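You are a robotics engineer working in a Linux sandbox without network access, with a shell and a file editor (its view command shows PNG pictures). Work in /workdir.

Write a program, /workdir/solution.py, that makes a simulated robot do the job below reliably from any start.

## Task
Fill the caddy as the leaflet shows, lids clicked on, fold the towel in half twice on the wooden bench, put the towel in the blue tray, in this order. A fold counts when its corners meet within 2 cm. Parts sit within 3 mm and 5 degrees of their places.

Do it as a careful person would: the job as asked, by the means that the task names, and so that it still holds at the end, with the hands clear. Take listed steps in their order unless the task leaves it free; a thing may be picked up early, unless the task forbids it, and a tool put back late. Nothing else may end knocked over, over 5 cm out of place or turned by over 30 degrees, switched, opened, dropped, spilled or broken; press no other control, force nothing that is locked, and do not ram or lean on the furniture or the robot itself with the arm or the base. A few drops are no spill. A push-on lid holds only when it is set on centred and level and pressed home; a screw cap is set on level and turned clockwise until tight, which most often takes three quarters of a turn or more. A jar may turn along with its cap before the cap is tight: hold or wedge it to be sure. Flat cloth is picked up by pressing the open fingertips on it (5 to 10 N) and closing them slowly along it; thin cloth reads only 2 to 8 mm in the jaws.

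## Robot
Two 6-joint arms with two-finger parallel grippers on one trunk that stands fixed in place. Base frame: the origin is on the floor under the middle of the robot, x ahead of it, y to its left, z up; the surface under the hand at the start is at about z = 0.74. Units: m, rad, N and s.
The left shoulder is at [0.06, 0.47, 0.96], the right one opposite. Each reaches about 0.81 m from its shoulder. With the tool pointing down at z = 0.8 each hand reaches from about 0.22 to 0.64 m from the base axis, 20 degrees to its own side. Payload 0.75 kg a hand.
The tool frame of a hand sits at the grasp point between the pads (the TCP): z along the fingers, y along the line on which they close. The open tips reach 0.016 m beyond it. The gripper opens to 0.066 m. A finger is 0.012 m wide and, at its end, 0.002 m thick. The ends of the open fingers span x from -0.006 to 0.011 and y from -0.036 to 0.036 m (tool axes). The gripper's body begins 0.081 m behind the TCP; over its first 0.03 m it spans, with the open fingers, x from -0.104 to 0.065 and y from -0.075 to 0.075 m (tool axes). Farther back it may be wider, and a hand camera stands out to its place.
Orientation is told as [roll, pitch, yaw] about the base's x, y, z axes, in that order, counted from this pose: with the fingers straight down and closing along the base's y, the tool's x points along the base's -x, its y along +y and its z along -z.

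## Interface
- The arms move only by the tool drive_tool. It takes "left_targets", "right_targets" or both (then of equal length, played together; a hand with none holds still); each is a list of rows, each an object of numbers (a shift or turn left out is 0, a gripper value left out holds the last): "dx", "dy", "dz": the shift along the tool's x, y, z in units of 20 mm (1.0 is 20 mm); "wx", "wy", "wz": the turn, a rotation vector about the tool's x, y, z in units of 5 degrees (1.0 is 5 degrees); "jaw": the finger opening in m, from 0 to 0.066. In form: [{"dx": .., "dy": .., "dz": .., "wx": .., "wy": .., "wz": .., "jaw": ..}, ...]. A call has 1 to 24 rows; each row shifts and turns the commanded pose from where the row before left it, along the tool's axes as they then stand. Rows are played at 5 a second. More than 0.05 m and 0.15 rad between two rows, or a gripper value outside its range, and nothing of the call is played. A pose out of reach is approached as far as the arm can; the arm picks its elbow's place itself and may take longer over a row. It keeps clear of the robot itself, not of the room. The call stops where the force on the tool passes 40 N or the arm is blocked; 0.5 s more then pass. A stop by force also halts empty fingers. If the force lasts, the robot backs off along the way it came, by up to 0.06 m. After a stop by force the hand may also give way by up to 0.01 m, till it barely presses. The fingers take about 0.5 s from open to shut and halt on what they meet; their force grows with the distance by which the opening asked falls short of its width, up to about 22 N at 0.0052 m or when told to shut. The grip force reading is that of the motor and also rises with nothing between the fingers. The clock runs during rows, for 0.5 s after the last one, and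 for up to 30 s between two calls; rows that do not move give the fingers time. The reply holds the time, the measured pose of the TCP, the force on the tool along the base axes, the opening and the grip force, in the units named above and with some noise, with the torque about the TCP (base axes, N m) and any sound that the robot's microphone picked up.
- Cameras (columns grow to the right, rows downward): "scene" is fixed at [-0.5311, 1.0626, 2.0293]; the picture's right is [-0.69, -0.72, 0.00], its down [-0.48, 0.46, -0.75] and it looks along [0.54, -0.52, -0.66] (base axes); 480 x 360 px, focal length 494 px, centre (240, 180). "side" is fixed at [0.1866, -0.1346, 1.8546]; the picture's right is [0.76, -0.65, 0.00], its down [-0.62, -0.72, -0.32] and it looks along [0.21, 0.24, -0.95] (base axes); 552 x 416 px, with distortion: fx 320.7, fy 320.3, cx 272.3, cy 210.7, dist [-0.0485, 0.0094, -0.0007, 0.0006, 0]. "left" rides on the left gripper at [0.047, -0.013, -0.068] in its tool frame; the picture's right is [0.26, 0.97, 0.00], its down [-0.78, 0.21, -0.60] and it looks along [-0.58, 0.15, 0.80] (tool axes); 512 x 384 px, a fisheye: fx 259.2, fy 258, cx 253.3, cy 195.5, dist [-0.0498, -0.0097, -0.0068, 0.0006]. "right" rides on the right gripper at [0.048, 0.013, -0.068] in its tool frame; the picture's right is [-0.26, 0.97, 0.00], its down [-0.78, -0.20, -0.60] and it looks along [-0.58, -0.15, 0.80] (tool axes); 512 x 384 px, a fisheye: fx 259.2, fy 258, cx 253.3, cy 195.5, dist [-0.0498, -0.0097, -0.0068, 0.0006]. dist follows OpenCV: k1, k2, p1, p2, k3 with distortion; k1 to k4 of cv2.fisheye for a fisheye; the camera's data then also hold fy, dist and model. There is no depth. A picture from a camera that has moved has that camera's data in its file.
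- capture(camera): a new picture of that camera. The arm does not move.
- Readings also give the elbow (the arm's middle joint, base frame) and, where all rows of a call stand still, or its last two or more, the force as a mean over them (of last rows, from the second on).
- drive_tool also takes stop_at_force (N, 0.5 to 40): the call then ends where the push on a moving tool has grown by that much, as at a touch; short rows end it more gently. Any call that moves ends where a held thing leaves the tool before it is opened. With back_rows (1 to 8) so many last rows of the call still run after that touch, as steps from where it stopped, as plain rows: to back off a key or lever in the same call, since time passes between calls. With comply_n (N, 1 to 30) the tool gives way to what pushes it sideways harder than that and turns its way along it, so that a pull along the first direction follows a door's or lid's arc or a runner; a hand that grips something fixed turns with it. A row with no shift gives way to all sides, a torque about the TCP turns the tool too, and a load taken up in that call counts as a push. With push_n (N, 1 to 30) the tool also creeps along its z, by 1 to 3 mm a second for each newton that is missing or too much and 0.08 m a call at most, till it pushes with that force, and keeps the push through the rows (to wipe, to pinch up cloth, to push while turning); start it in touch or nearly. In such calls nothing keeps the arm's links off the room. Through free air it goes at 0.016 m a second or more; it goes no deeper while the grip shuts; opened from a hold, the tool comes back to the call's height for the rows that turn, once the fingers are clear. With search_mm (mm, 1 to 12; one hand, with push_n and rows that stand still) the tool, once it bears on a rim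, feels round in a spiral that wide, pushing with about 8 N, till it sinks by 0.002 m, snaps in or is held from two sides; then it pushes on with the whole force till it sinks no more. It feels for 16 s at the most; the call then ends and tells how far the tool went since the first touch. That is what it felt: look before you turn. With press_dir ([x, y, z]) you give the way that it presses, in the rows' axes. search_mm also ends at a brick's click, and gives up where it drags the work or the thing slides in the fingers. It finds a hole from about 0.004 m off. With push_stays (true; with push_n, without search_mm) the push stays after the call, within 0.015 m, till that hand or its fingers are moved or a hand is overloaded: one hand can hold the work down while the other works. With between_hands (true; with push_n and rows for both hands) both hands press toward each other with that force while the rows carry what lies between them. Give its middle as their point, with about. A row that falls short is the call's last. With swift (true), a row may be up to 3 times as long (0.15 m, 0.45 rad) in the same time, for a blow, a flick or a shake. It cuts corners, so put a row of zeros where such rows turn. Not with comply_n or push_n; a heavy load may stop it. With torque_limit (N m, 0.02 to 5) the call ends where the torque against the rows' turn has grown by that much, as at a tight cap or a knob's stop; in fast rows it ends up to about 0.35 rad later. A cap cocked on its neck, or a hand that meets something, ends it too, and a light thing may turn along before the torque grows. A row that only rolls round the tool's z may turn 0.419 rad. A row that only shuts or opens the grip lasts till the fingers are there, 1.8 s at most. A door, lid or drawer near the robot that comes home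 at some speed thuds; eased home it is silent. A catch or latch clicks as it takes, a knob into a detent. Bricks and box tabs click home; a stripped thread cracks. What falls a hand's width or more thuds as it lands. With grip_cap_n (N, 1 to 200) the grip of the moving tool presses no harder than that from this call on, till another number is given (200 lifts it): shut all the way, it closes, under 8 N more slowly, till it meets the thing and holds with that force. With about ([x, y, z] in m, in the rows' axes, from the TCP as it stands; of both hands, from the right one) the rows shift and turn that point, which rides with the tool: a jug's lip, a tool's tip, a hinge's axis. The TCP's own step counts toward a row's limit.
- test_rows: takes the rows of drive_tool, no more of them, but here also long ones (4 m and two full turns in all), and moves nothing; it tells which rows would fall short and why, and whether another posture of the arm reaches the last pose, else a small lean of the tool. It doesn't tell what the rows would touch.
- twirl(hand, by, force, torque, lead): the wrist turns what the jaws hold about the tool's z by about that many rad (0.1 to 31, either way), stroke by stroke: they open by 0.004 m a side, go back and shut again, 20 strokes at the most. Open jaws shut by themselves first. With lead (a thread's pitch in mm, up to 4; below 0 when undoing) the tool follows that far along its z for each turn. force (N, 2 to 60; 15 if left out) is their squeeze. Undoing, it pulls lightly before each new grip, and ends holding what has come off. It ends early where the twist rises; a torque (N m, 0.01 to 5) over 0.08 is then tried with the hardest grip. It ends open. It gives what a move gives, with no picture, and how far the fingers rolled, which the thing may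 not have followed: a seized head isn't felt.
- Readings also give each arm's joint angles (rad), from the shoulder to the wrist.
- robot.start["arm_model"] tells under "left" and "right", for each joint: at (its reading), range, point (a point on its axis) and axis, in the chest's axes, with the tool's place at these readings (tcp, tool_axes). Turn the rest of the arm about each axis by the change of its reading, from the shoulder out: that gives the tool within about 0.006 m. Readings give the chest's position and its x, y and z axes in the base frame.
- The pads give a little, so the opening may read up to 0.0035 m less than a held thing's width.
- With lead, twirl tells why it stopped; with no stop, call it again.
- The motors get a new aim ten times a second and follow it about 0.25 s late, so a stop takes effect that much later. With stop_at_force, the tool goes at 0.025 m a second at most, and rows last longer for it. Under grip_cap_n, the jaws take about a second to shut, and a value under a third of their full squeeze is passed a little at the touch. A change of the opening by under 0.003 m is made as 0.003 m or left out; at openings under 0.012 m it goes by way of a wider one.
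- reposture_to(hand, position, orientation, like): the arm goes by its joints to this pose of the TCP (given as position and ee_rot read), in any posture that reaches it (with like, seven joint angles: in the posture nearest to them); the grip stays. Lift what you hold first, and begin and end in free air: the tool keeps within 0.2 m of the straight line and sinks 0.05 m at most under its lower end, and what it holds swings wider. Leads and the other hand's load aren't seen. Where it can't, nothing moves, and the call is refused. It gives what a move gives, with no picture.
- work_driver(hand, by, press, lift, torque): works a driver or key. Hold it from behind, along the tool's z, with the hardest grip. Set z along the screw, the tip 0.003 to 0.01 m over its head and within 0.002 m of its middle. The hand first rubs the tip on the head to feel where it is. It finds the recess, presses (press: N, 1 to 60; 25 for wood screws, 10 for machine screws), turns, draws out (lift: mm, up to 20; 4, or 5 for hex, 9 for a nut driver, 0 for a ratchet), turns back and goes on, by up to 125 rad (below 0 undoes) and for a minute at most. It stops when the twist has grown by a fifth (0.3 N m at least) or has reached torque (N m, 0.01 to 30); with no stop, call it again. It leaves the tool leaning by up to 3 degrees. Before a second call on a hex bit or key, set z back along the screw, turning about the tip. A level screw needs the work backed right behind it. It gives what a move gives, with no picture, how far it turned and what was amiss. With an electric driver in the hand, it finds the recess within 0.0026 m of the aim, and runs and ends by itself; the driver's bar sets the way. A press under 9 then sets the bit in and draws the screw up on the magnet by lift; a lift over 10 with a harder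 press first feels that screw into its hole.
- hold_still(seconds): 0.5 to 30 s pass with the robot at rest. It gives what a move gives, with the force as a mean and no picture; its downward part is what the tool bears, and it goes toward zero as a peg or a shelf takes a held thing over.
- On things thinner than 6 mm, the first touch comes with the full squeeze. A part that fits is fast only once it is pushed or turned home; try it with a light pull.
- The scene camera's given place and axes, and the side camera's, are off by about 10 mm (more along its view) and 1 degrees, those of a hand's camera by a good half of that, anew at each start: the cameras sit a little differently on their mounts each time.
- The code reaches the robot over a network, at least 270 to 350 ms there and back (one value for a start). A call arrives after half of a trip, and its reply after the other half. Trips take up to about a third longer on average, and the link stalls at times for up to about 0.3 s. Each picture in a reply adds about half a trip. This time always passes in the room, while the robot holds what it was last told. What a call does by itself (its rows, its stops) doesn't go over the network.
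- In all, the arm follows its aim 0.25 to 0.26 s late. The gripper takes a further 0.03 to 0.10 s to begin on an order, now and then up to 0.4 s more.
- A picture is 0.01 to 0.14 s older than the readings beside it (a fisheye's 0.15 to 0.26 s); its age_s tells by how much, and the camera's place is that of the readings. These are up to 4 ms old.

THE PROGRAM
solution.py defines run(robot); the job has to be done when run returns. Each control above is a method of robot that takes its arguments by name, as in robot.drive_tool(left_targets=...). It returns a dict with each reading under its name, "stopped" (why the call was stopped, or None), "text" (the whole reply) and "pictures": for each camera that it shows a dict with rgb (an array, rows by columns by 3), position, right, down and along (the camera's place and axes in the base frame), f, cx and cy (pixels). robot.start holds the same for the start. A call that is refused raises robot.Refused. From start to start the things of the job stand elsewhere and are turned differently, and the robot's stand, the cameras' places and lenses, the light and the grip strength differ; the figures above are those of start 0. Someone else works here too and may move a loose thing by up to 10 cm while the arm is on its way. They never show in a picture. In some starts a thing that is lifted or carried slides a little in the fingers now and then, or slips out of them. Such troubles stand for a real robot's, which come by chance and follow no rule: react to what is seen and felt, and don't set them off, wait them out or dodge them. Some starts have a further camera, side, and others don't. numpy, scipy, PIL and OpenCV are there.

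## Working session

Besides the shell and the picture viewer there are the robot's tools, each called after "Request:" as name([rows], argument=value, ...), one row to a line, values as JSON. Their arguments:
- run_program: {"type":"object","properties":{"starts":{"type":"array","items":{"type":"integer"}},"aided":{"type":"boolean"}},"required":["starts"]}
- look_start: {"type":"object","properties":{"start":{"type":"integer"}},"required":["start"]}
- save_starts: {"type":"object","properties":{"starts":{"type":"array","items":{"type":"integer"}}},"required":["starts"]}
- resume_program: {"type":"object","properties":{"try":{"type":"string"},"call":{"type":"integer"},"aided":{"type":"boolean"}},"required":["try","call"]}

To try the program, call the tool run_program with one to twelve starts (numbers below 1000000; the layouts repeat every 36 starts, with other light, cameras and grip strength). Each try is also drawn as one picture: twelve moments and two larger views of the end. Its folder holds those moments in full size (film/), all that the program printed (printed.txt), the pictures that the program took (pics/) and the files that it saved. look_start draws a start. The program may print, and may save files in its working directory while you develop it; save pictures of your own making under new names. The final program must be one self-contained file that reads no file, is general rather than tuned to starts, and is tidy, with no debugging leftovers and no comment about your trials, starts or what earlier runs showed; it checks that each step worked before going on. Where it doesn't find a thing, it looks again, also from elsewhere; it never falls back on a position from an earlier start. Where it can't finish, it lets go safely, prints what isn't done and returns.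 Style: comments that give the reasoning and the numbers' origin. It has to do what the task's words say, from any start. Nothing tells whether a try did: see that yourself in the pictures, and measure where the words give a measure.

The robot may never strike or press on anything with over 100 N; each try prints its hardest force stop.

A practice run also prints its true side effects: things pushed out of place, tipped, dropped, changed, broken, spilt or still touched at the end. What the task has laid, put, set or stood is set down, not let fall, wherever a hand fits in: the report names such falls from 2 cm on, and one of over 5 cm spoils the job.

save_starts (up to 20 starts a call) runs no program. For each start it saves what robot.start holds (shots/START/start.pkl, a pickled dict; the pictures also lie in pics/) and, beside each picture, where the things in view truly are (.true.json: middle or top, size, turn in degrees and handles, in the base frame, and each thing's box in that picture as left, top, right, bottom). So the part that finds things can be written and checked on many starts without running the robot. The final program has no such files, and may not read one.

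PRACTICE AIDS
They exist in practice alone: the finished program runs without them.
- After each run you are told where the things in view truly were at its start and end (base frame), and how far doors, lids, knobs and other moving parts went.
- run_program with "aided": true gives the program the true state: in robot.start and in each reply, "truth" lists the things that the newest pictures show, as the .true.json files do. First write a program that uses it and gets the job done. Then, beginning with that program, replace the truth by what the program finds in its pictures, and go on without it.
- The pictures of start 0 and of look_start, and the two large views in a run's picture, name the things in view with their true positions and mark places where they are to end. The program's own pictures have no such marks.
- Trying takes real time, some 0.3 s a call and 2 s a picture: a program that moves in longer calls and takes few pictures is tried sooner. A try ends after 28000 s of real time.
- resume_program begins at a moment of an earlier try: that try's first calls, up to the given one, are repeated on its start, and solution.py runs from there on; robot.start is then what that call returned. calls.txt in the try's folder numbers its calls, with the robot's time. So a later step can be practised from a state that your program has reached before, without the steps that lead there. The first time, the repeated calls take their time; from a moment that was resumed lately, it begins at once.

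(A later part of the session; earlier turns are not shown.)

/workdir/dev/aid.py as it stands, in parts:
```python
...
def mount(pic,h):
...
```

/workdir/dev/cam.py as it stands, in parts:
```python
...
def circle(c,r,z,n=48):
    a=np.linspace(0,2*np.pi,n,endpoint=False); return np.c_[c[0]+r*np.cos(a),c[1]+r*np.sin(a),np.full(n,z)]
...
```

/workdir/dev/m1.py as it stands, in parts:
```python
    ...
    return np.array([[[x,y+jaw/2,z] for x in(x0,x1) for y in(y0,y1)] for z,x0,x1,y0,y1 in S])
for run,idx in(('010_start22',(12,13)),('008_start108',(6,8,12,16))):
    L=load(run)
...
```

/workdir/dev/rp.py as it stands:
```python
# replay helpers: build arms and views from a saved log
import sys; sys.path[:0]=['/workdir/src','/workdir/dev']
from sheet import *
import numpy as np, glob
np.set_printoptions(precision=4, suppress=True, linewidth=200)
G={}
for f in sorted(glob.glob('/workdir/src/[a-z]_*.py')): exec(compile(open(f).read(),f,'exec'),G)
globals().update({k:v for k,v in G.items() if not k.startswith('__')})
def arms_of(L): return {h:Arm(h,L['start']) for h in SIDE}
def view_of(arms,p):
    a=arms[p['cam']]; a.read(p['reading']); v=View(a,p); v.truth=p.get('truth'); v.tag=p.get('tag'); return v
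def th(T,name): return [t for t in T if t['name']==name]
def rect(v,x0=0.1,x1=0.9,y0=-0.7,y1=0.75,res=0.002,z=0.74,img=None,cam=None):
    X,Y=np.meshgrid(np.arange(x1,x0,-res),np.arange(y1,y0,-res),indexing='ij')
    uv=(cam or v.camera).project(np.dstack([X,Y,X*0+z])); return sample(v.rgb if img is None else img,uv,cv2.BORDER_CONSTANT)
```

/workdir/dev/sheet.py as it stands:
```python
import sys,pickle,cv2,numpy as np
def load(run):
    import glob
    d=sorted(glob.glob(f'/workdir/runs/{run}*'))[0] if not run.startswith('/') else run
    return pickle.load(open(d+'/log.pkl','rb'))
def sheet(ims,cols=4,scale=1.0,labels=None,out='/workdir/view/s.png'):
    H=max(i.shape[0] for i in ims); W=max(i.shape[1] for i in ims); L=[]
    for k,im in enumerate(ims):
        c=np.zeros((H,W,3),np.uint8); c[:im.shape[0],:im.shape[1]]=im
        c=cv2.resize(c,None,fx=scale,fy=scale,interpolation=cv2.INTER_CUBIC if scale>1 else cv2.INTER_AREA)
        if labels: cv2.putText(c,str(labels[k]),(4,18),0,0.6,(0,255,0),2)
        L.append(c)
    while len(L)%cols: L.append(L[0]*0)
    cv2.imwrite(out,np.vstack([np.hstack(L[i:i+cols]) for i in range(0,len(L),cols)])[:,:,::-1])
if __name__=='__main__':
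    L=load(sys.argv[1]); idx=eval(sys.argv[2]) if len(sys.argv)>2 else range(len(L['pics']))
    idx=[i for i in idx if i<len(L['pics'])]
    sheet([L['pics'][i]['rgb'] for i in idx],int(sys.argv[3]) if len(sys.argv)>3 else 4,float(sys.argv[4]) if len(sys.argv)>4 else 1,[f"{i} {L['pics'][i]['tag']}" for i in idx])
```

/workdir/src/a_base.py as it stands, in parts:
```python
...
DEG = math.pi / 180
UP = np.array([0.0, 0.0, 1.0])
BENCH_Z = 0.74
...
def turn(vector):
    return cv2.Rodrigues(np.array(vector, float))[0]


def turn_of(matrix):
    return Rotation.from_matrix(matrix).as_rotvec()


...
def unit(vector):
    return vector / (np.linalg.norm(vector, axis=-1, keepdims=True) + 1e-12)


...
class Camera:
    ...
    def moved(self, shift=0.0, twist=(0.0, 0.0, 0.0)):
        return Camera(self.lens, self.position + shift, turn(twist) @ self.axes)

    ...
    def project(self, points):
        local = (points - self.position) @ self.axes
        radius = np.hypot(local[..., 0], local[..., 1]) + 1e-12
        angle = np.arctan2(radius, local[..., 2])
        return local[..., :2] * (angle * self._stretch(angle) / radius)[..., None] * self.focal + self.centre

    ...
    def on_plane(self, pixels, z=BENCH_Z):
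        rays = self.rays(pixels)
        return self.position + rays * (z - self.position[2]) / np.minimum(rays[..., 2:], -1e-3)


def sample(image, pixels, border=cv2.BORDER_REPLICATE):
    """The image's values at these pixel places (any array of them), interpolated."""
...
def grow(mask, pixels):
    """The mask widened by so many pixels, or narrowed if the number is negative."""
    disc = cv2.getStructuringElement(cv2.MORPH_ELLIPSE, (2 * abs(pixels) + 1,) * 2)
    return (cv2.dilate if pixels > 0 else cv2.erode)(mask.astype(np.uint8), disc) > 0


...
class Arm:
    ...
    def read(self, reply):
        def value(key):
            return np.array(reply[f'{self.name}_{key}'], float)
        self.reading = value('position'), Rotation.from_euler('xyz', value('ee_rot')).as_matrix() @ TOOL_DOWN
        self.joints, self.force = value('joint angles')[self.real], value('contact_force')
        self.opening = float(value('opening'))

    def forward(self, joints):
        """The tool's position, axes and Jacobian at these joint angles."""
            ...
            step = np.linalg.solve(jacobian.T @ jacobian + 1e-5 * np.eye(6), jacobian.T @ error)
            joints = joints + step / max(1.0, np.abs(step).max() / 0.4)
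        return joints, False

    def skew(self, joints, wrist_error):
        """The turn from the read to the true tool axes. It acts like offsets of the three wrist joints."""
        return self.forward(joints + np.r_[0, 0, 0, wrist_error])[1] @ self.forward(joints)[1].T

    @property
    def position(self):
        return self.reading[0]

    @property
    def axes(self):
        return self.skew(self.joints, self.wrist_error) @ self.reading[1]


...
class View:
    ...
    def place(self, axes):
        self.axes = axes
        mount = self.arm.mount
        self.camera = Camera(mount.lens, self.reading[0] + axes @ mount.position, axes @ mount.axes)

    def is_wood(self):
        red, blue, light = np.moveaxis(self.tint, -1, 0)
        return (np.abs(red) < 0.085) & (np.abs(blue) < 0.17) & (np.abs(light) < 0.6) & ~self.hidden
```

View /workdir/view/s.png

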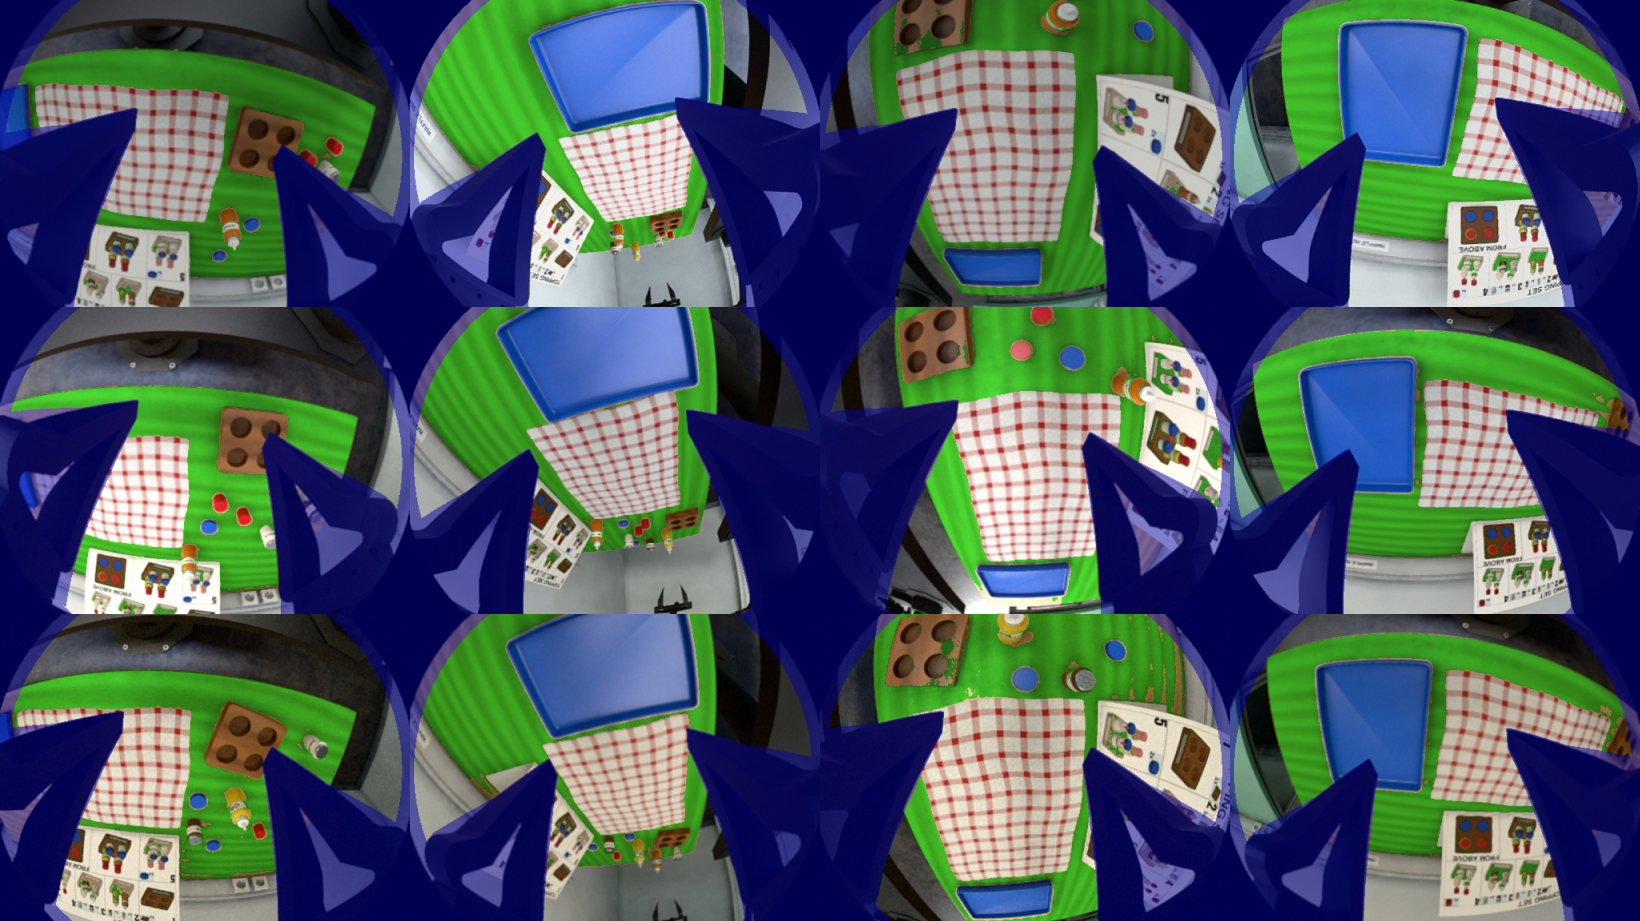

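```bash
cd /workdir; cat > src/b_calib.py <<'E'


# ---------------------------------------------------------------- calibration on the bench's edges

# The bench stands square to the robot. For each free edge: its outward way, and between which values it lies.
BENCH_EDGES = {'front': (np.array([-1.0, 0, 0]), (-0.36, -0.10)),
               'left': (np.array([0, 1.0, 0]), (0.52, 0.88)),
               'right': (np.array([0, -1.0, 0]), (0.45, 0.82))}


def bench_edges(view):
    """Pixels along each edge of the bench that the view shows."""
    wood = grow(grow(view.is_wood(), -2), 2)
    inner = np.argwhere(grow(wood, -2))[::23, ::-1]
    rim = np.argwhere(wood & ~grow(wood, -1) & ~grow(view.hidden, 4))[:, ::-1]
    rim = rim[(rim > 3).all(1) & (rim < np.array(wood.shape[::-1]) - 4).all(1)]
    rim = rim[view.camera.rays(rim)[:, 2] < -0.35]
    inner = inner[view.camera.rays(inner)[:, 2] < -0.35]
    rim_rays, inner_rays, places = view.camera.rays(rim), view.camera.rays(inner), view.camera.on_plane(rim)
    pick = np.random.default_rng(0)
    found = {}
    for name, (outward, (low, high)) in BENCH_EDGES.items():
        near = np.flatnonzero((places @ outward > low) & (places @ outward < high))
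        if len(near) < 50:
            continue
        # A straight edge and the camera span a plane. Try those through pairs of rim pixels: the bench's
        # edge runs about the right way, has many rim pixels on it and no wood beyond it.
        normals = unit(np.cross(*rim_rays[pick.choice(near, (2, 600))]))
        normals *= np.sign(normals @ outward)[:, None]
        square = unit(normals * [1, 1, 0]) @ outward > math.cos(16 * DEG)
        on = np.abs(normals @ rim_rays[near].T) < 0.005
        score = on.sum(1) * square * ((normals @ inner_rays.T > 0.01).mean(1) < 0.005)
        if score.max() >= 50:
            pixels = rim[near[on[np.argmax(score)]]]
            found[name] = pixels[np.linspace(0, len(pixels) - 1, 12).astype(int)]
    return found


def calibrate(views):
    """Finds the wrist error of each arm from views of the bench's edges. Returns where the edges lie."""
    arms = list(dict.fromkeys(view.arm for view in views))
    seen = [(view, {name: view.arm.mount.rays(pixels) for name, pixels in bench_edges(view).items()}) for view in views]
    names = list(BENCH_EDGES)
    middle = np.array([np.mean(BENCH_EDGES[name][1]) for name in names])

    def residuals(x):
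        edges, wrists, strays = middle + x[:3], x[3:3 + 6 * len(arms)].reshape(-1, 6), x[3 + 6 * len(arms):]
        # Expected sizes: wrist offsets 3 degrees, the mount's turn 0.5, a single view's own error 0.6 and 2 mm.
        out = [x[:3] / 0.2, (wrists / (np.repeat([3, 0.5], 3) * DEG)).ravel(), strays]
        for (view, rays), stray in zip(seen, strays.reshape(-1, 6)):
            wrist = wrists[arms.index(view.arm)]
            axes = turn(stray[:3] * 0.6 * DEG) @ view.arm.skew(view.joints, wrist[:3]) @ view.reading[1]
            eye = view.reading[0] + axes @ view.arm.mount.position + stray[3:] * 0.002
            for name, local in rays.items():
                outward = BENCH_EDGES[name][0]
                normal = unit(outward * (eye[2] - BENCH_Z) + UP * (edges[names.index(name)] - eye @ outward))
                out.append(local @ (axes @ turn(wrist[3:])).T @ normal / 0.004)
        return np.concatenate(out)

    size = 3 + 6 * len(arms)
    x = np.zeros(size + 6 * len(views))
    for loss in ('linear', 'soft_l1'):
        x = least_squares(residuals, x, loss=loss, f_scale=2.0, x_scale='jac', ftol=1e-4).x
    for arm, wrist in zip(arms, x[3:size].reshape(-1, 6)):
        arm.wrist_error = wrist[:3]
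        arm.mount = arm.mount.moved(twist=wrist[3:])
        arm.wood = np.median([view.wood for view in views if view.arm is arm], 0)
    for view, stray in zip(views, x[size:].reshape(-1, 6)):
        view.place(turn(stray[:3] * 0.6 * DEG) @ view.arm.skew(view.joints, view.arm.wrist_error) @ view.reading[1])
        view.stray = stray
    return dict(zip(names, middle + x[:3]))
E
cat > dev/w2.py <<'E'
from rp import *
import time
ims=[]
for s in(0,3,7,19,22,34):
    L=load(f'010_start{s}'); A=arms_of(L); V=[view_of(A,p) for p in L['pics'][:16]]
    print(s,[''.join(k[0] for k in bench_edges(v)) for v in V]); t=time.time()
    E=calibrate(V); b=th(L['start']['truth'],'wooden bench')[0]['top']; print('  t',round(time.time()-t,1),'edges err',np.round([-E['front']-b[0]+.33,E['left']-b[1]-.64,-E['right']-b[1]+.64],4),[np.degrees(a.wrist_error).round(1) for a in A.values()],'stray rms',np.sqrt((np.array([v.stray for v in V])**2).mean(0)).round(2),'max',np.abs([v.stray for v in V]).max(0).round(1))
    if s in(22,0):
        for i in(0,2,3,12,13,15):
            im=rect(V[i],0.15,0.8,-0.55,0.65,0.0016); C=np.array(th(L['start']['truth'],'towel')[0]['corners'])
            cv2.polylines(im,[np.round(np.c_[(0.65-C[:,1])/.0016,(0.8-C[:,0])/.0016]).astype(np.int32)],True,(0,255,0)); ims.append(im)
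    A2=arms_of(L); V=[view_of(A2,L['pics'][i]) for i in(0,1,2,3,4,5)]; calibrate(V); print('   3 views',[np.degrees(a.wrist_error-A[h].wrist_error).round(1) for h,a in A2.items()])
sheet(ims[::2]+ims[1:2],2)
E
python3 dev/w2.py
```

```text
0 ['fl', 'fr', 'fr', 'fr', 'f', 'f', 'fl', 'fr', 'fl', 'fr', 'fl', 'fr', 'fr', 'f', 'fl', 'fr']
  t 40.5 edges err [-0.0058  0.0056 -0.0099] [array([ 2.1, -0.9,  2.3]), array([-1.1,  1.3, -1.1])] stray rms [0.28 0.24 0.26 0.47 0.08 0.28] max [0.8 0.4 0.5 1.  0.2 0.9]
   3 views [array([-0.2, -0. , -0.1]), array([ 0.5, -0.4,  0.2])]
3 ['fl', 'fr', 'f', 'fr', 'f', 'f', 'fl', 'fr', 'fl', 'fr', 'fl', 'fr', 'fr', 'fl', 'fl', 'r']
  t 48.0 edges err [ 0.0044 -0.0016 -0.0074] [array([ 0.9,  0.2, -0.9]), array([ 0.7, -1.6,  3.5])] stray rms [0.44 0.46 1.   0.55 0.18 0.54] max [1.2 1.1 3.4 1.3 0.5 1.8]
   3 views [array([-1.5,  0.9, -0.5]), array([-0.1, -0.1,  0. ])]
7 ['fl', 'fr', 'fr', 'fl', 'f', 'f', 'fl', 'fr', 'fl', 'fr', 'fl', 'fr', 'f', 'fl', 'fl', 'fr']
  t 44.1 edges err [-0.0069  0.0076 -0.0146] [array([ 2.4,  1.8, -0.1]), array([ 2.4, -1.7,  1.4])] stray rms [0.22 0.23 0.19 0.38 0.06 0.14] max [0.4 0.5 0.4 0.9 0.2 0.4]
   3 views [array([ 0.2, -0.3, -0. ]), array([-0.3, -0.3, -0.1])]
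19 ['fl', 'fr', 'f', 'fr', 'f', 'f', 'fl', 'fr', 'fl', 'fr', 'fl', 'fr', 'f', 'f', 'fl', 'fr']
  t 42.4 edges err [-0.0126 -0.0065 -0.0049] [array([-2.2,  0.1, -1.6]), array([-7.7,  2.4, -1.8])] stray rms [0.3  0.3  0.26 0.54 0.1  0.18] max [0.8 0.7 0.6 1.1 0.3 0.4]
   3 views [array([0.1, 0.4, 0. ]), array([0.6, 0.1, 0.3])]
22 ['fl', 'fr', 'fl', 'fl', 'f', 'f', 'fl', 'fr', 'fl', 'fr', 'fl', 'fr', 'f', 'fl', 'fl', 'fr']
  t 44.0 edges err [-0.0092  0.0083 -0.0034] [array([-4.8, -0.1,  0.4]), array([ 3.1,  1.6, -0.7])] stray rms [0.16 0.31 0.2  0.21 0.05 0.07] max [0.3 0.6 0.5 0.5 0.1 0.1]
   3 views [array([-0.3, -0.1, -0.1]), array([-0.2, -0.4, -0.2])]
34 ['fl', 'fr', 'fl', 'f', 'f', 'f', 'fl', 'fr', 'fl', 'fr', 'fl', 'fr', 'f', 'fl', 'fl', 'fr']
  t 44.6 edges err [-0.01    0.0066 -0.0064] [array([-4. , -2. ,  1.7]), array([-0.6, -0.8,  0.4])] stray rms [0.13 0.26 0.21 0.21 0.04 0.06] max [0.3 0.7 0.6 0.5 0.1 0.1]
   3 views [array([0.4, 0.1, 0.1]), array([-0.2,  0.2, -0.1])]
```

View /workdir/view/s.png

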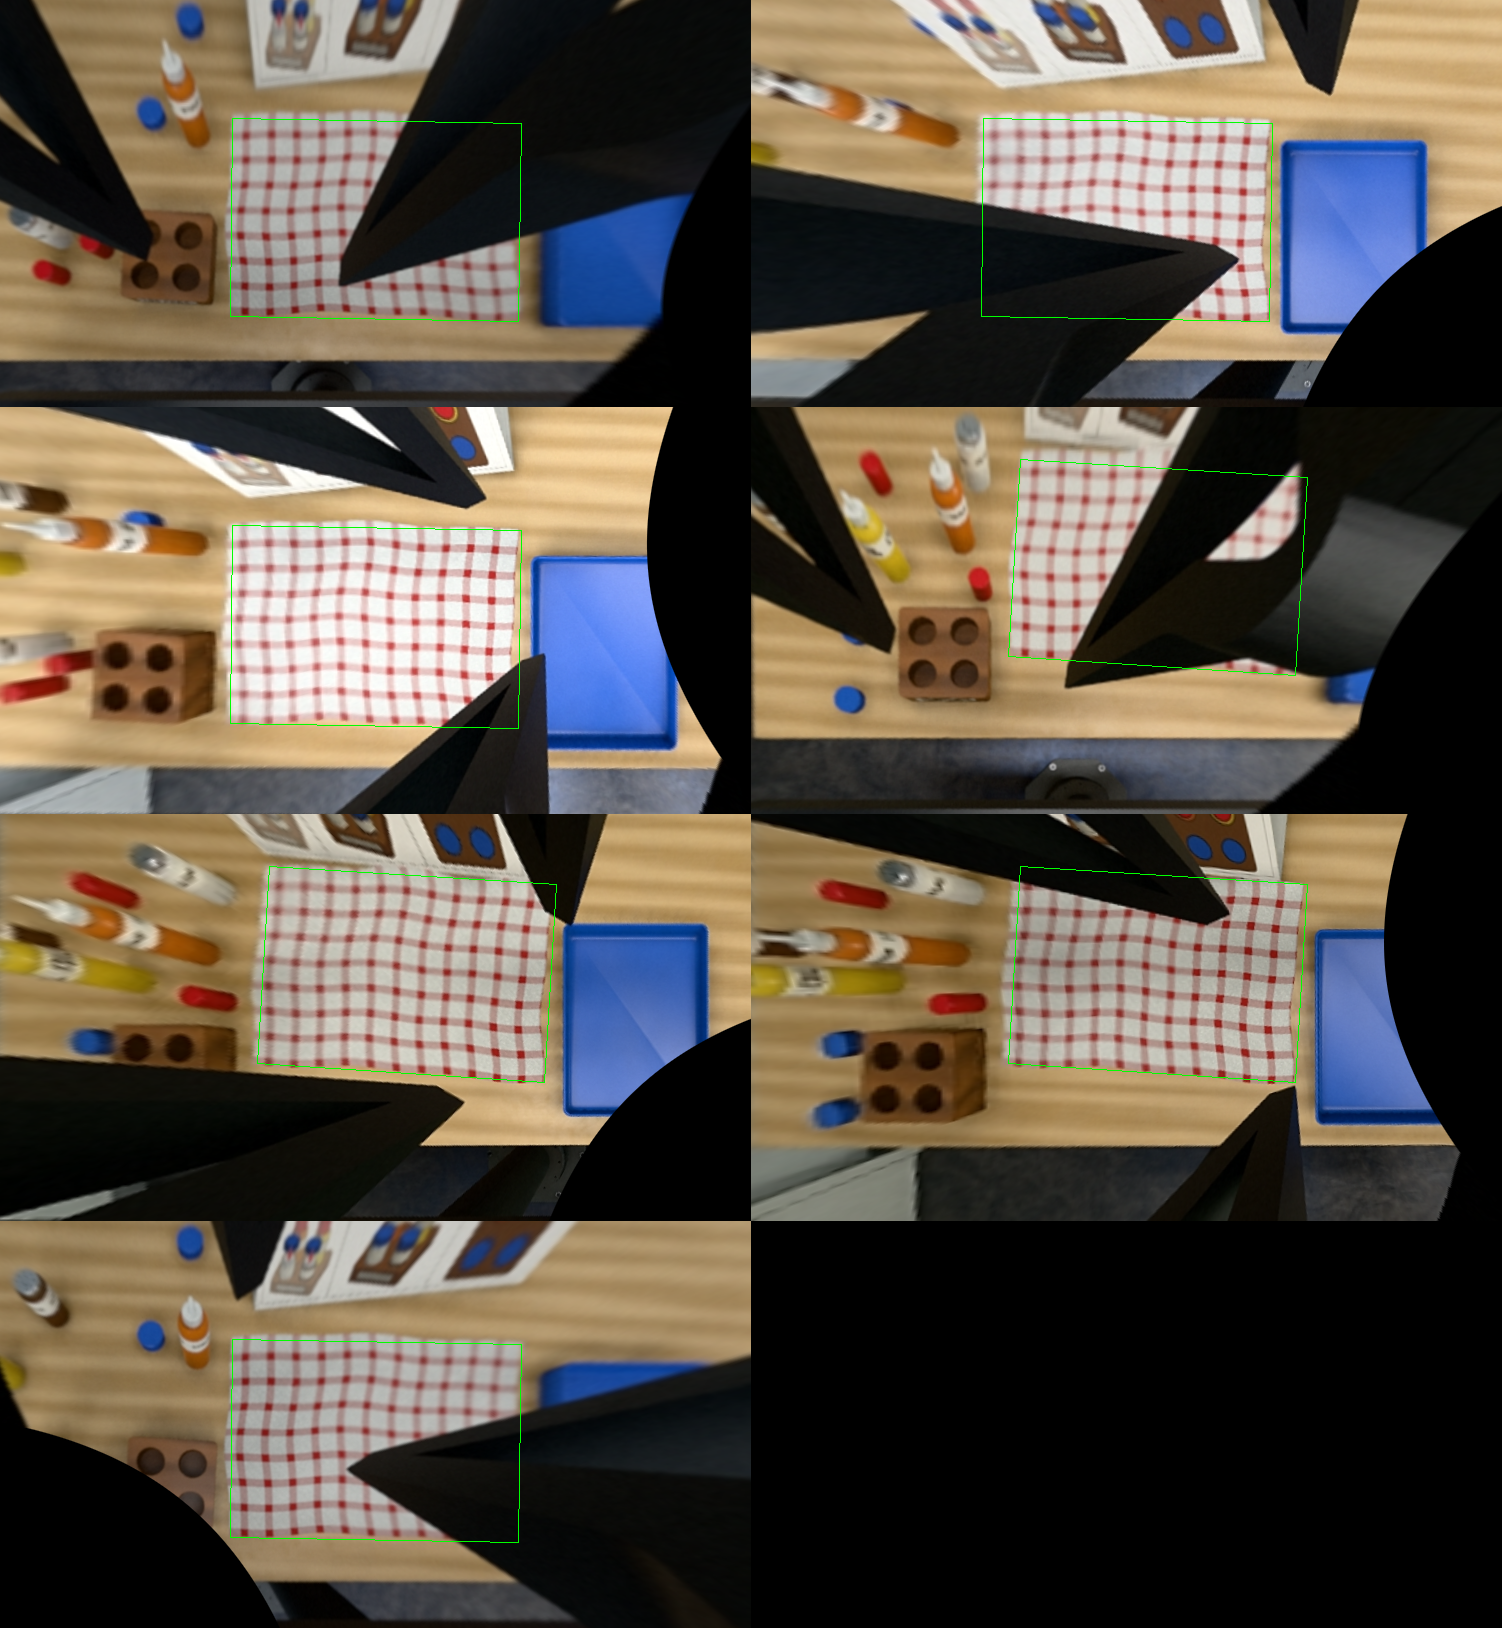

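```bash
cd /workdir; python3 - <<'E'
s=open('src/a_base.py').read()
a=s.index("    def skew(self"); b=s.index("    @property\n    def position")
s=s[:a]+'''    def wrist_axes(self, joints):
        return self.forward(joints)[2][3:, 3:].T

    def skew(self, joints):
        """The turn from the read to the true tool axes. It acts like offsets of the three wrist joints."""
        first, second, third = map(turn, self.wrist_axes(joints) * self.wrist_error[:, None])
        return first @ second @ third

'''+s[b:]
s=s.replace("self.skew(self.joints, self.wrist_error) @","self.skew(self.joints) @")
s=s.replace('''def turn_of(''','''def turns(vectors):
    return Rotation.from_rotvec(vectors).as_matrix()


def turn_of(''')
open('src/a_base.py','w').write(s)
E
cat > src/b_calib.py <<'E'


# ---------------------------------------------------------------- calibration on the bench's edges

# The bench is 0.66 by 1.28 m and stands square to the robot, its middle within 0.1 m of the place below.
BENCH_HALF = np.array([0.33, 0.64, 0])
BENCH_MIDDLE = np.array([0.56, 0.03, BENCH_Z])
OUTWARD = np.array([[-1.0, 0, 0], [1, 0, 0], [0, 1, 0], [0, -1, 0]])


def bench_edges(view):
    """For each edge of the bench that the view shows: its outward way and pixels along it."""
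    wood = grow(grow(view.is_wood(), -2), 2)
    inner = np.argwhere(grow(wood, -2))[::23, ::-1]
    rim = np.argwhere(wood & ~grow(wood, -1) & ~grow(view.hidden, 4))[:, ::-1]
    rim = rim[(rim > 5).all(1) & (rim < np.array(wood.shape[::-1]) - 6).all(1)]
    rim, inner = (pixels[view.camera.rays(pixels)[:, 2] < -0.3] for pixels in (rim, inner))
    rim_rays, inner_rays, places = view.camera.rays(rim), view.camera.rays(inner), view.camera.on_plane(rim)
    slack = 0.11 + 0.4 * np.linalg.norm(places - view.camera.position, axis=1) ** 2   # 6 degrees, seen aslant
    smooth = cv2.GaussianBlur(view.rgb.astype(np.float32), (0, 0), 0.8)
    pick = np.random.default_rng(0)
    for outward in OUTWARD:
        near = np.flatnonzero(np.abs((places - BENCH_MIDDLE) @ outward - BENCH_HALF @ np.abs(outward)) < slack)
        if len(near) < 60:
            continue
        # A straight edge and the camera span a plane. Try those through pairs of rim pixels: the bench's
        # edge runs about the right way, has many rim pixels on it and next to no wood beyond it.
        normals = unit(np.cross(*rim_rays[pick.choice(near, (2, 800))]))
        normals *= np.sign(normals @ outward)[:, None]
        square = unit(normals * [1, 1, 0]) @ outward > math.cos(16 * DEG)
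        on = np.abs(normals @ rim_rays[near].T) < 0.005
        score = on.sum(1) * square * ((normals @ inner_rays.T > 0.01).mean(1) < 0.01)
        if score.max() < 60:
            continue
        chosen = near[on[np.argmax(score)]]
        chosen = chosen[np.argsort(places[chosen] @ np.cross(outward, UP))]
        chosen = chosen[np.linspace(0, len(chosen) - 1, 16).astype(int)]
        # The mask ends a little early, as colours blur: go on to the steepest change.
        across = unit(view.camera.project(view.camera.position + rim_rays[chosen] + normals[np.argmax(score)] * 0.01)
                      - rim[chosen])
        steps = np.arange(-2, 4.6, 0.25)
        profile = sample(smooth, rim[chosen, None] + across[:, None] * steps[:, None])
        change = np.linalg.norm(profile[:, 4:] - profile[:, :-4], axis=-1)
        yield outward, rim[chosen] + across * steps[2:-2][np.argmax(change, 1), None]


def calibrate(views):
    """Finds each arm's wrist error from views of the bench's edges. Returns the bench's middle."""
    arms = list(dict.fromkeys(view.arm for view in views))
    whose = [arms.index(view.arm) for view in views]
    seen = [(i, outward, ray) for i, view in enumerate(views)
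            for outward, pixels in bench_edges(view) for ray in view.arm.mount.rays(pixels)]
    index, outward, rays = (np.array(column) for column in zip(*seen))
    spins = np.array([view.arm.wrist_axes(view.joints) for view in views])
    positions, readings = (np.array([view.reading[k] for view in views]) for k in (0, 1))
    mounts = np.array([view.arm.mount.position for view in views])
    size = 2 + 6 * len(arms)

    # The unknowns count in their expected sizes: the bench's place 0.1 m, wrist offsets 3 degrees,
    # the mount's turn 0.5 degrees, and a single view's own error 0.6 degrees and 2 mm.
    def unpack(x):
        per_arm, per_view = x[2:size].reshape(-1, 6), x[size:].reshape(-1, 6)
        return (BENCH_MIDDLE + np.r_[x[:2], 0] * 0.1, per_arm[:, :3] * 3 * DEG, per_arm[:, 3:] * 0.5 * DEG,
                per_view[:, :3] * 0.6 * DEG, per_view[:, 3:] * 0.002)

    def tool_turns(wrists, strays):
        first, second, third = (turns(spins[:, k] * wrists[whose, k, None]) for k in range(3))
        return turns(strays) @ first @ second @ third @ readings

    def residuals(x):
        middle, wrists, twists, strays, shifts = unpack(x)
        axes = tool_turns(wrists, strays)
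        eyes = (positions + shifts + np.einsum('nij,nj->ni', axes, mounts))[index]
        gap = ((middle - eyes) * outward).sum(1) + np.abs(outward) @ BENCH_HALF
        normals = unit(outward * (eyes[:, 2:] - BENCH_Z) + UP * gap[:, None])
        miss = np.einsum('nij,nj,ni->n', (axes @ turns(twists)[whose])[index], rays, normals) / 0.004
        return np.r_[x, miss / (1 + (miss / limit) ** 2) ** 0.45]

    x = np.zeros(size + 6 * len(views))
    for limit in (30, 6, 2):    # pixels; ever less weight for what lies far off
        x = least_squares(residuals, x, method='lm', ftol=1e-3).x
    middle, wrists, twists, strays, _ = unpack(x)
    for arm, wrist, twist in zip(arms, wrists, twists):
        arm.wrist_error, arm.mount = wrist, arm.mount.moved(twist=twist)
        arm.wood = np.median([view.wood for view in views if view.arm is arm], 0)
    for view, axes in zip(views, tool_turns(wrists, strays)):
        view.place(axes)
    calibrate.debug = x[size:].reshape(-1, 6), residuals(x)[len(x):], index, outward, twists
    return middle
E
cat > dev/w2.py <<'E'
from rp import *
import time
ims=[]
for s in(0,3,7,19,22,34):
    L=load(f'010_start{s}'); A=arms_of(L); V=[view_of(A,p) for p in L['pics'][:16]]; t=time.time()
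    m=calibrate(V); b=th(L['start']['truth'],'wooden bench')[0]['top']; st,r,ix,ow,tw=calibrate.debug
    nm=lambda o:'fblr'[int(np.argmax(OUTWARD@o))]
    print(s,[''.join((nm(o) if np.median(abs(r[(ix==i)&(ow@o>0.5)]))<0.7 else nm(o).upper()) for o in OUTWARD if ((ix==i)&(ow@o>0.5)).any()) for i in range(16)])
    print('  t',round(time.time()-t,1),'err',(m-b)[:2],[np.degrees(a.wrist_error).round(1) for a in A.values()],np.degrees(tw).round(1).tolist(),'stray rms',np.sqrt((st**2).mean(0)).round(2),'max',np.abs(st).max(0).round(1))
    for sel in((0,1,2,3,4,5),(0,1,6,7,12,13),(0,1,4,5,10,11)):
        A2=arms_of(L); V=[view_of(A2,L['pics'][i]) for i in sel]; m=calibrate(V); print('   ',sel,(m-b)[:2],[np.degrees(a.wrist_error-A[h].wrist_error).round(1) for h,a in A2.items()])
E
python3 dev/w2.py
```

```text
0 ['fbL', 'fbr', 'fBR', 'fBLr', 'fbR', 'fb', 'fbL', 'fr', 'fbL', 'fBR', 'fBL', 'fBr', 'fr', 'f', 'fbL', 'fbR']
  t 4.2 err [-0.0227  0.0107] [array([3.3, 1.1, 2.3]), array([ 0.9,  2.4, -0.8])] [[-0.1, 0.6, -0.2], [-0.7, 0.1, 0.2]] stray rms [0.8  0.67 0.64 0.76 0.64 2.2 ] max [1.9 2.  1.6 1.5 2.1 5. ]
    (0, 1, 2, 3, 4, 5) [-0.0263  0.0124] [array([0.1, 0.2, 0.3]), array([-0.1,  0.3,  0. ])]
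    (0, 1, 6, 7, 12, 13) [-0.0193  0.0041] [array([-0.3, -0.6,  0.1]), array([ 0.2, -0.3,  0.1])]
    (0, 1, 4, 5, 10, 11) [-0.0257  0.0181] [array([-0.2,  0.7,  0.1]), array([-0.2,  0.3,  0.3])]
3 ['fbl', 'fbr', 'fBr', 'fb', 'fr', 'fbL', 'fl', 'fr', 'FBl', 'fBr', 'fBl', 'fBr', 'fr', 'FBl', 'fl', 'br']
  t 4.3 err [-0.0027 -0.0015] [array([ 1.2,  0.9, -1. ]), array([ 1.3, -1. ,  3.8])] [[-0.0, 0.1, 0.2], [-0.1, 0.3, 0.1]] stray rms [0.64 0.61 0.77 0.62 0.46 1.96] max [1.2 1.2 1.8 1.2 1.5 5.3]
    (0, 1, 2, 3, 4, 5) [-0.0063  0.0009] [array([-0.1,  0.3, -0.9]), array([ 0.3,  0.3, -0.3])]
    (0, 1, 6, 7, 12, 13) [-0.0024 -0.0027] [array([ 0.3, -0.1,  0. ]), array([ 0.1, -0.3, -0.2])]
    (0, 1, 4, 5, 10, 11) [-0.0046 -0.002 ] [array([ 0. ,  0.2, -0.2]), array([-0. ,  0.5,  0. ])]
7 ['fl', 'fBr', 'FBr', 'fbL', 'fr', 'fbL', 'fl', 'fbR', 'fl', 'fbr', 'fbl', 'fBr', 'f', 'fBL', 'fl', 'fBR']
  t 3.9 err [-0.0144  0.0013] [array([ 2.9,  2.2, -0.3]), array([ 3.2, -0.9,  1.4])] [[0.7, 0.0, -0.0], [-0.5, 0.7, 0.3]] stray rms [0.39 0.48 0.83 1.14 0.4  1.71] max [1.  1.  2.8 1.6 1.  4.4]
    (0, 1, 2, 3, 4, 5) [-0.0201 -0.0009] [array([ 0.5,  0.7, -0.3]), array([0.3, 0.5, 0.3])]
    (0, 1, 6, 7, 12, 13) [-0.0138 -0.0133] [array([ 1. , -0.5,  0.4]), array([-0.5,  0.5,  0.1])]
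    (0, 1, 4, 5, 10, 11) [-0.0148  0.0034] [array([-0. , -0. ,  0.4]), array([0.1, 0.2, 0.2])]
19 ['fbl', 'fBr', 'fBr', 'fr', 'fb', 'fb', 'fl', 'fr', 'fbl', 'fBr', 'fbl', 'fBr', 'fb', 'f', 'fl', 'fBr']
  t 4.1 err [-0.0179  0.0143] [array([-2.6,  0.8, -1.6]), array([-6.2,  2.6, -1.7])] [[-0.1, 0.2, 0.1], [-0.7, -0.2, 0.2]] stray rms [0.79 0.94 0.58 1.55 0.46 2.36] max [1.6 3.1 1.2 4.2 1.3 7.1]
    (0, 1, 2, 3, 4, 5) [-0.0211  0.0079] [array([0.2, 0.2, 0.2]), array([-0.1,  1.1,  0. ])]
    (0, 1, 6, 7, 12, 13) [-0.0189  0.0124] [array([-0.3, -0.1, -0.2]), array([0.5, 0.2, 0.2])]
    (0, 1, 4, 5, 10, 11) [-0.0213  0.0196] [array([0.6, 0.3, 0.3]), array([-0. ,  0.7,  0.2])]
22 ['fBl', 'fbr', 'fBlr', 'fBL', 'fb', 'fBl', 'fl', 'fr', 'fBl', 'fbr', 'fBL', 'FbR', 'f', 'fl', 'fBl', 'fr']
  t 4.1 err [-0.0177 -0.0077] [array([-3.5,  0.8,  0.4]), array([ 3.4,  2.4, -0.4])] [[0.3, -0.1, -0.2], [0.1, 0.5, -0.2]] stray rms [0.55 0.86 0.55 1.26 0.71 1.77] max [1.1 2.7 1.4 2.7 1.9 5.2]
    (0, 1, 2, 3, 4, 5) [-0.0204 -0.0046] [array([-0.2,  0.6, -0.1]), array([ 0.2, -0.2,  0.1])]
    (0, 1, 6, 7, 12, 13) [-0.0161 -0.0111] [array([ 0.5, -0.7,  0.3]), array([-0.3, -0. , -0.2])]
    (0, 1, 4, 5, 10, 11) [-0.0208 -0.0098] [array([-0.1,  0.8,  0.2]), array([-0.1,  0.3,  0.1])]
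34 ['fbl', 'fBr', 'fblr', 'fBl', 'fb', 'fb', 'fl', 'fr', 'fbl', 'fbr', 'fbl', 'fBr', 'fB', 'fBl', 'fbl', 'fbr']
  t 4.2 err [-0.0131  0.0072] [array([-3.7, -2. ,  1.9]), array([-0.2, -0.6,  0.2])] [[-0.1, -0.0, 0.1], [-0.4, 0.2, 0.3]] stray rms [0.6  0.75 0.45 0.97 0.36 1.86] max [1.4 2.1 1.2 2.  0.9 5. ]
    (0, 1, 2, 3, 4, 5) [-0.0152  0.0099] [array([-0.2,  0.4, -0.2]), array([-0.2,  0.3,  0. ])]
    (0, 1, 6, 7, 12, 13) [-0.0117 -0.0005] [array([ 0.1, -0.5, -0. ]), array([ 0. , -0.1,  0.2])]
    (0, 1, 4, 5, 10, 11) [-0.0138  0.0093] [array([0.2, 0.3, 0. ]), array([-0.3,  0.5,  0.1])]
```

```bash
cd /workdir; cat > dev/w3.py <<'E'
from rp import *
L=load('010_start22'); A=arms_of(L); ims=[]
for i in(0,1,11,12,10,5):
    v=view_of(A,L['pics'][i]); im=cv2.resize(v.rgb,None,fx=4,fy=4,interpolation=cv2.INTER_CUBIC); E=list(bench_edges(v))
    for o,px in E:
        for p in px: cv2.circle(im,tuple(np.round(p*4+1.5).astype(int)),2,(255,0,0),-1)
    for o,px in E:
        c=np.clip(np.round(px[8]*4).astype(int),[130,110],[2048-130,1536-110]); ims.append(im[c[1]-110:c[1]+110,c[0]-130:c[0]+130].copy()); cv2.putText(ims[-1],f"{i} {'fblr'[int(np.argmax(OUTWARD@o))]}",(4,18),0,0.6,(0,255,0),2)
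sheet(ims,6)
E
python3 dev/w3.py
```

```text
(no output)
```

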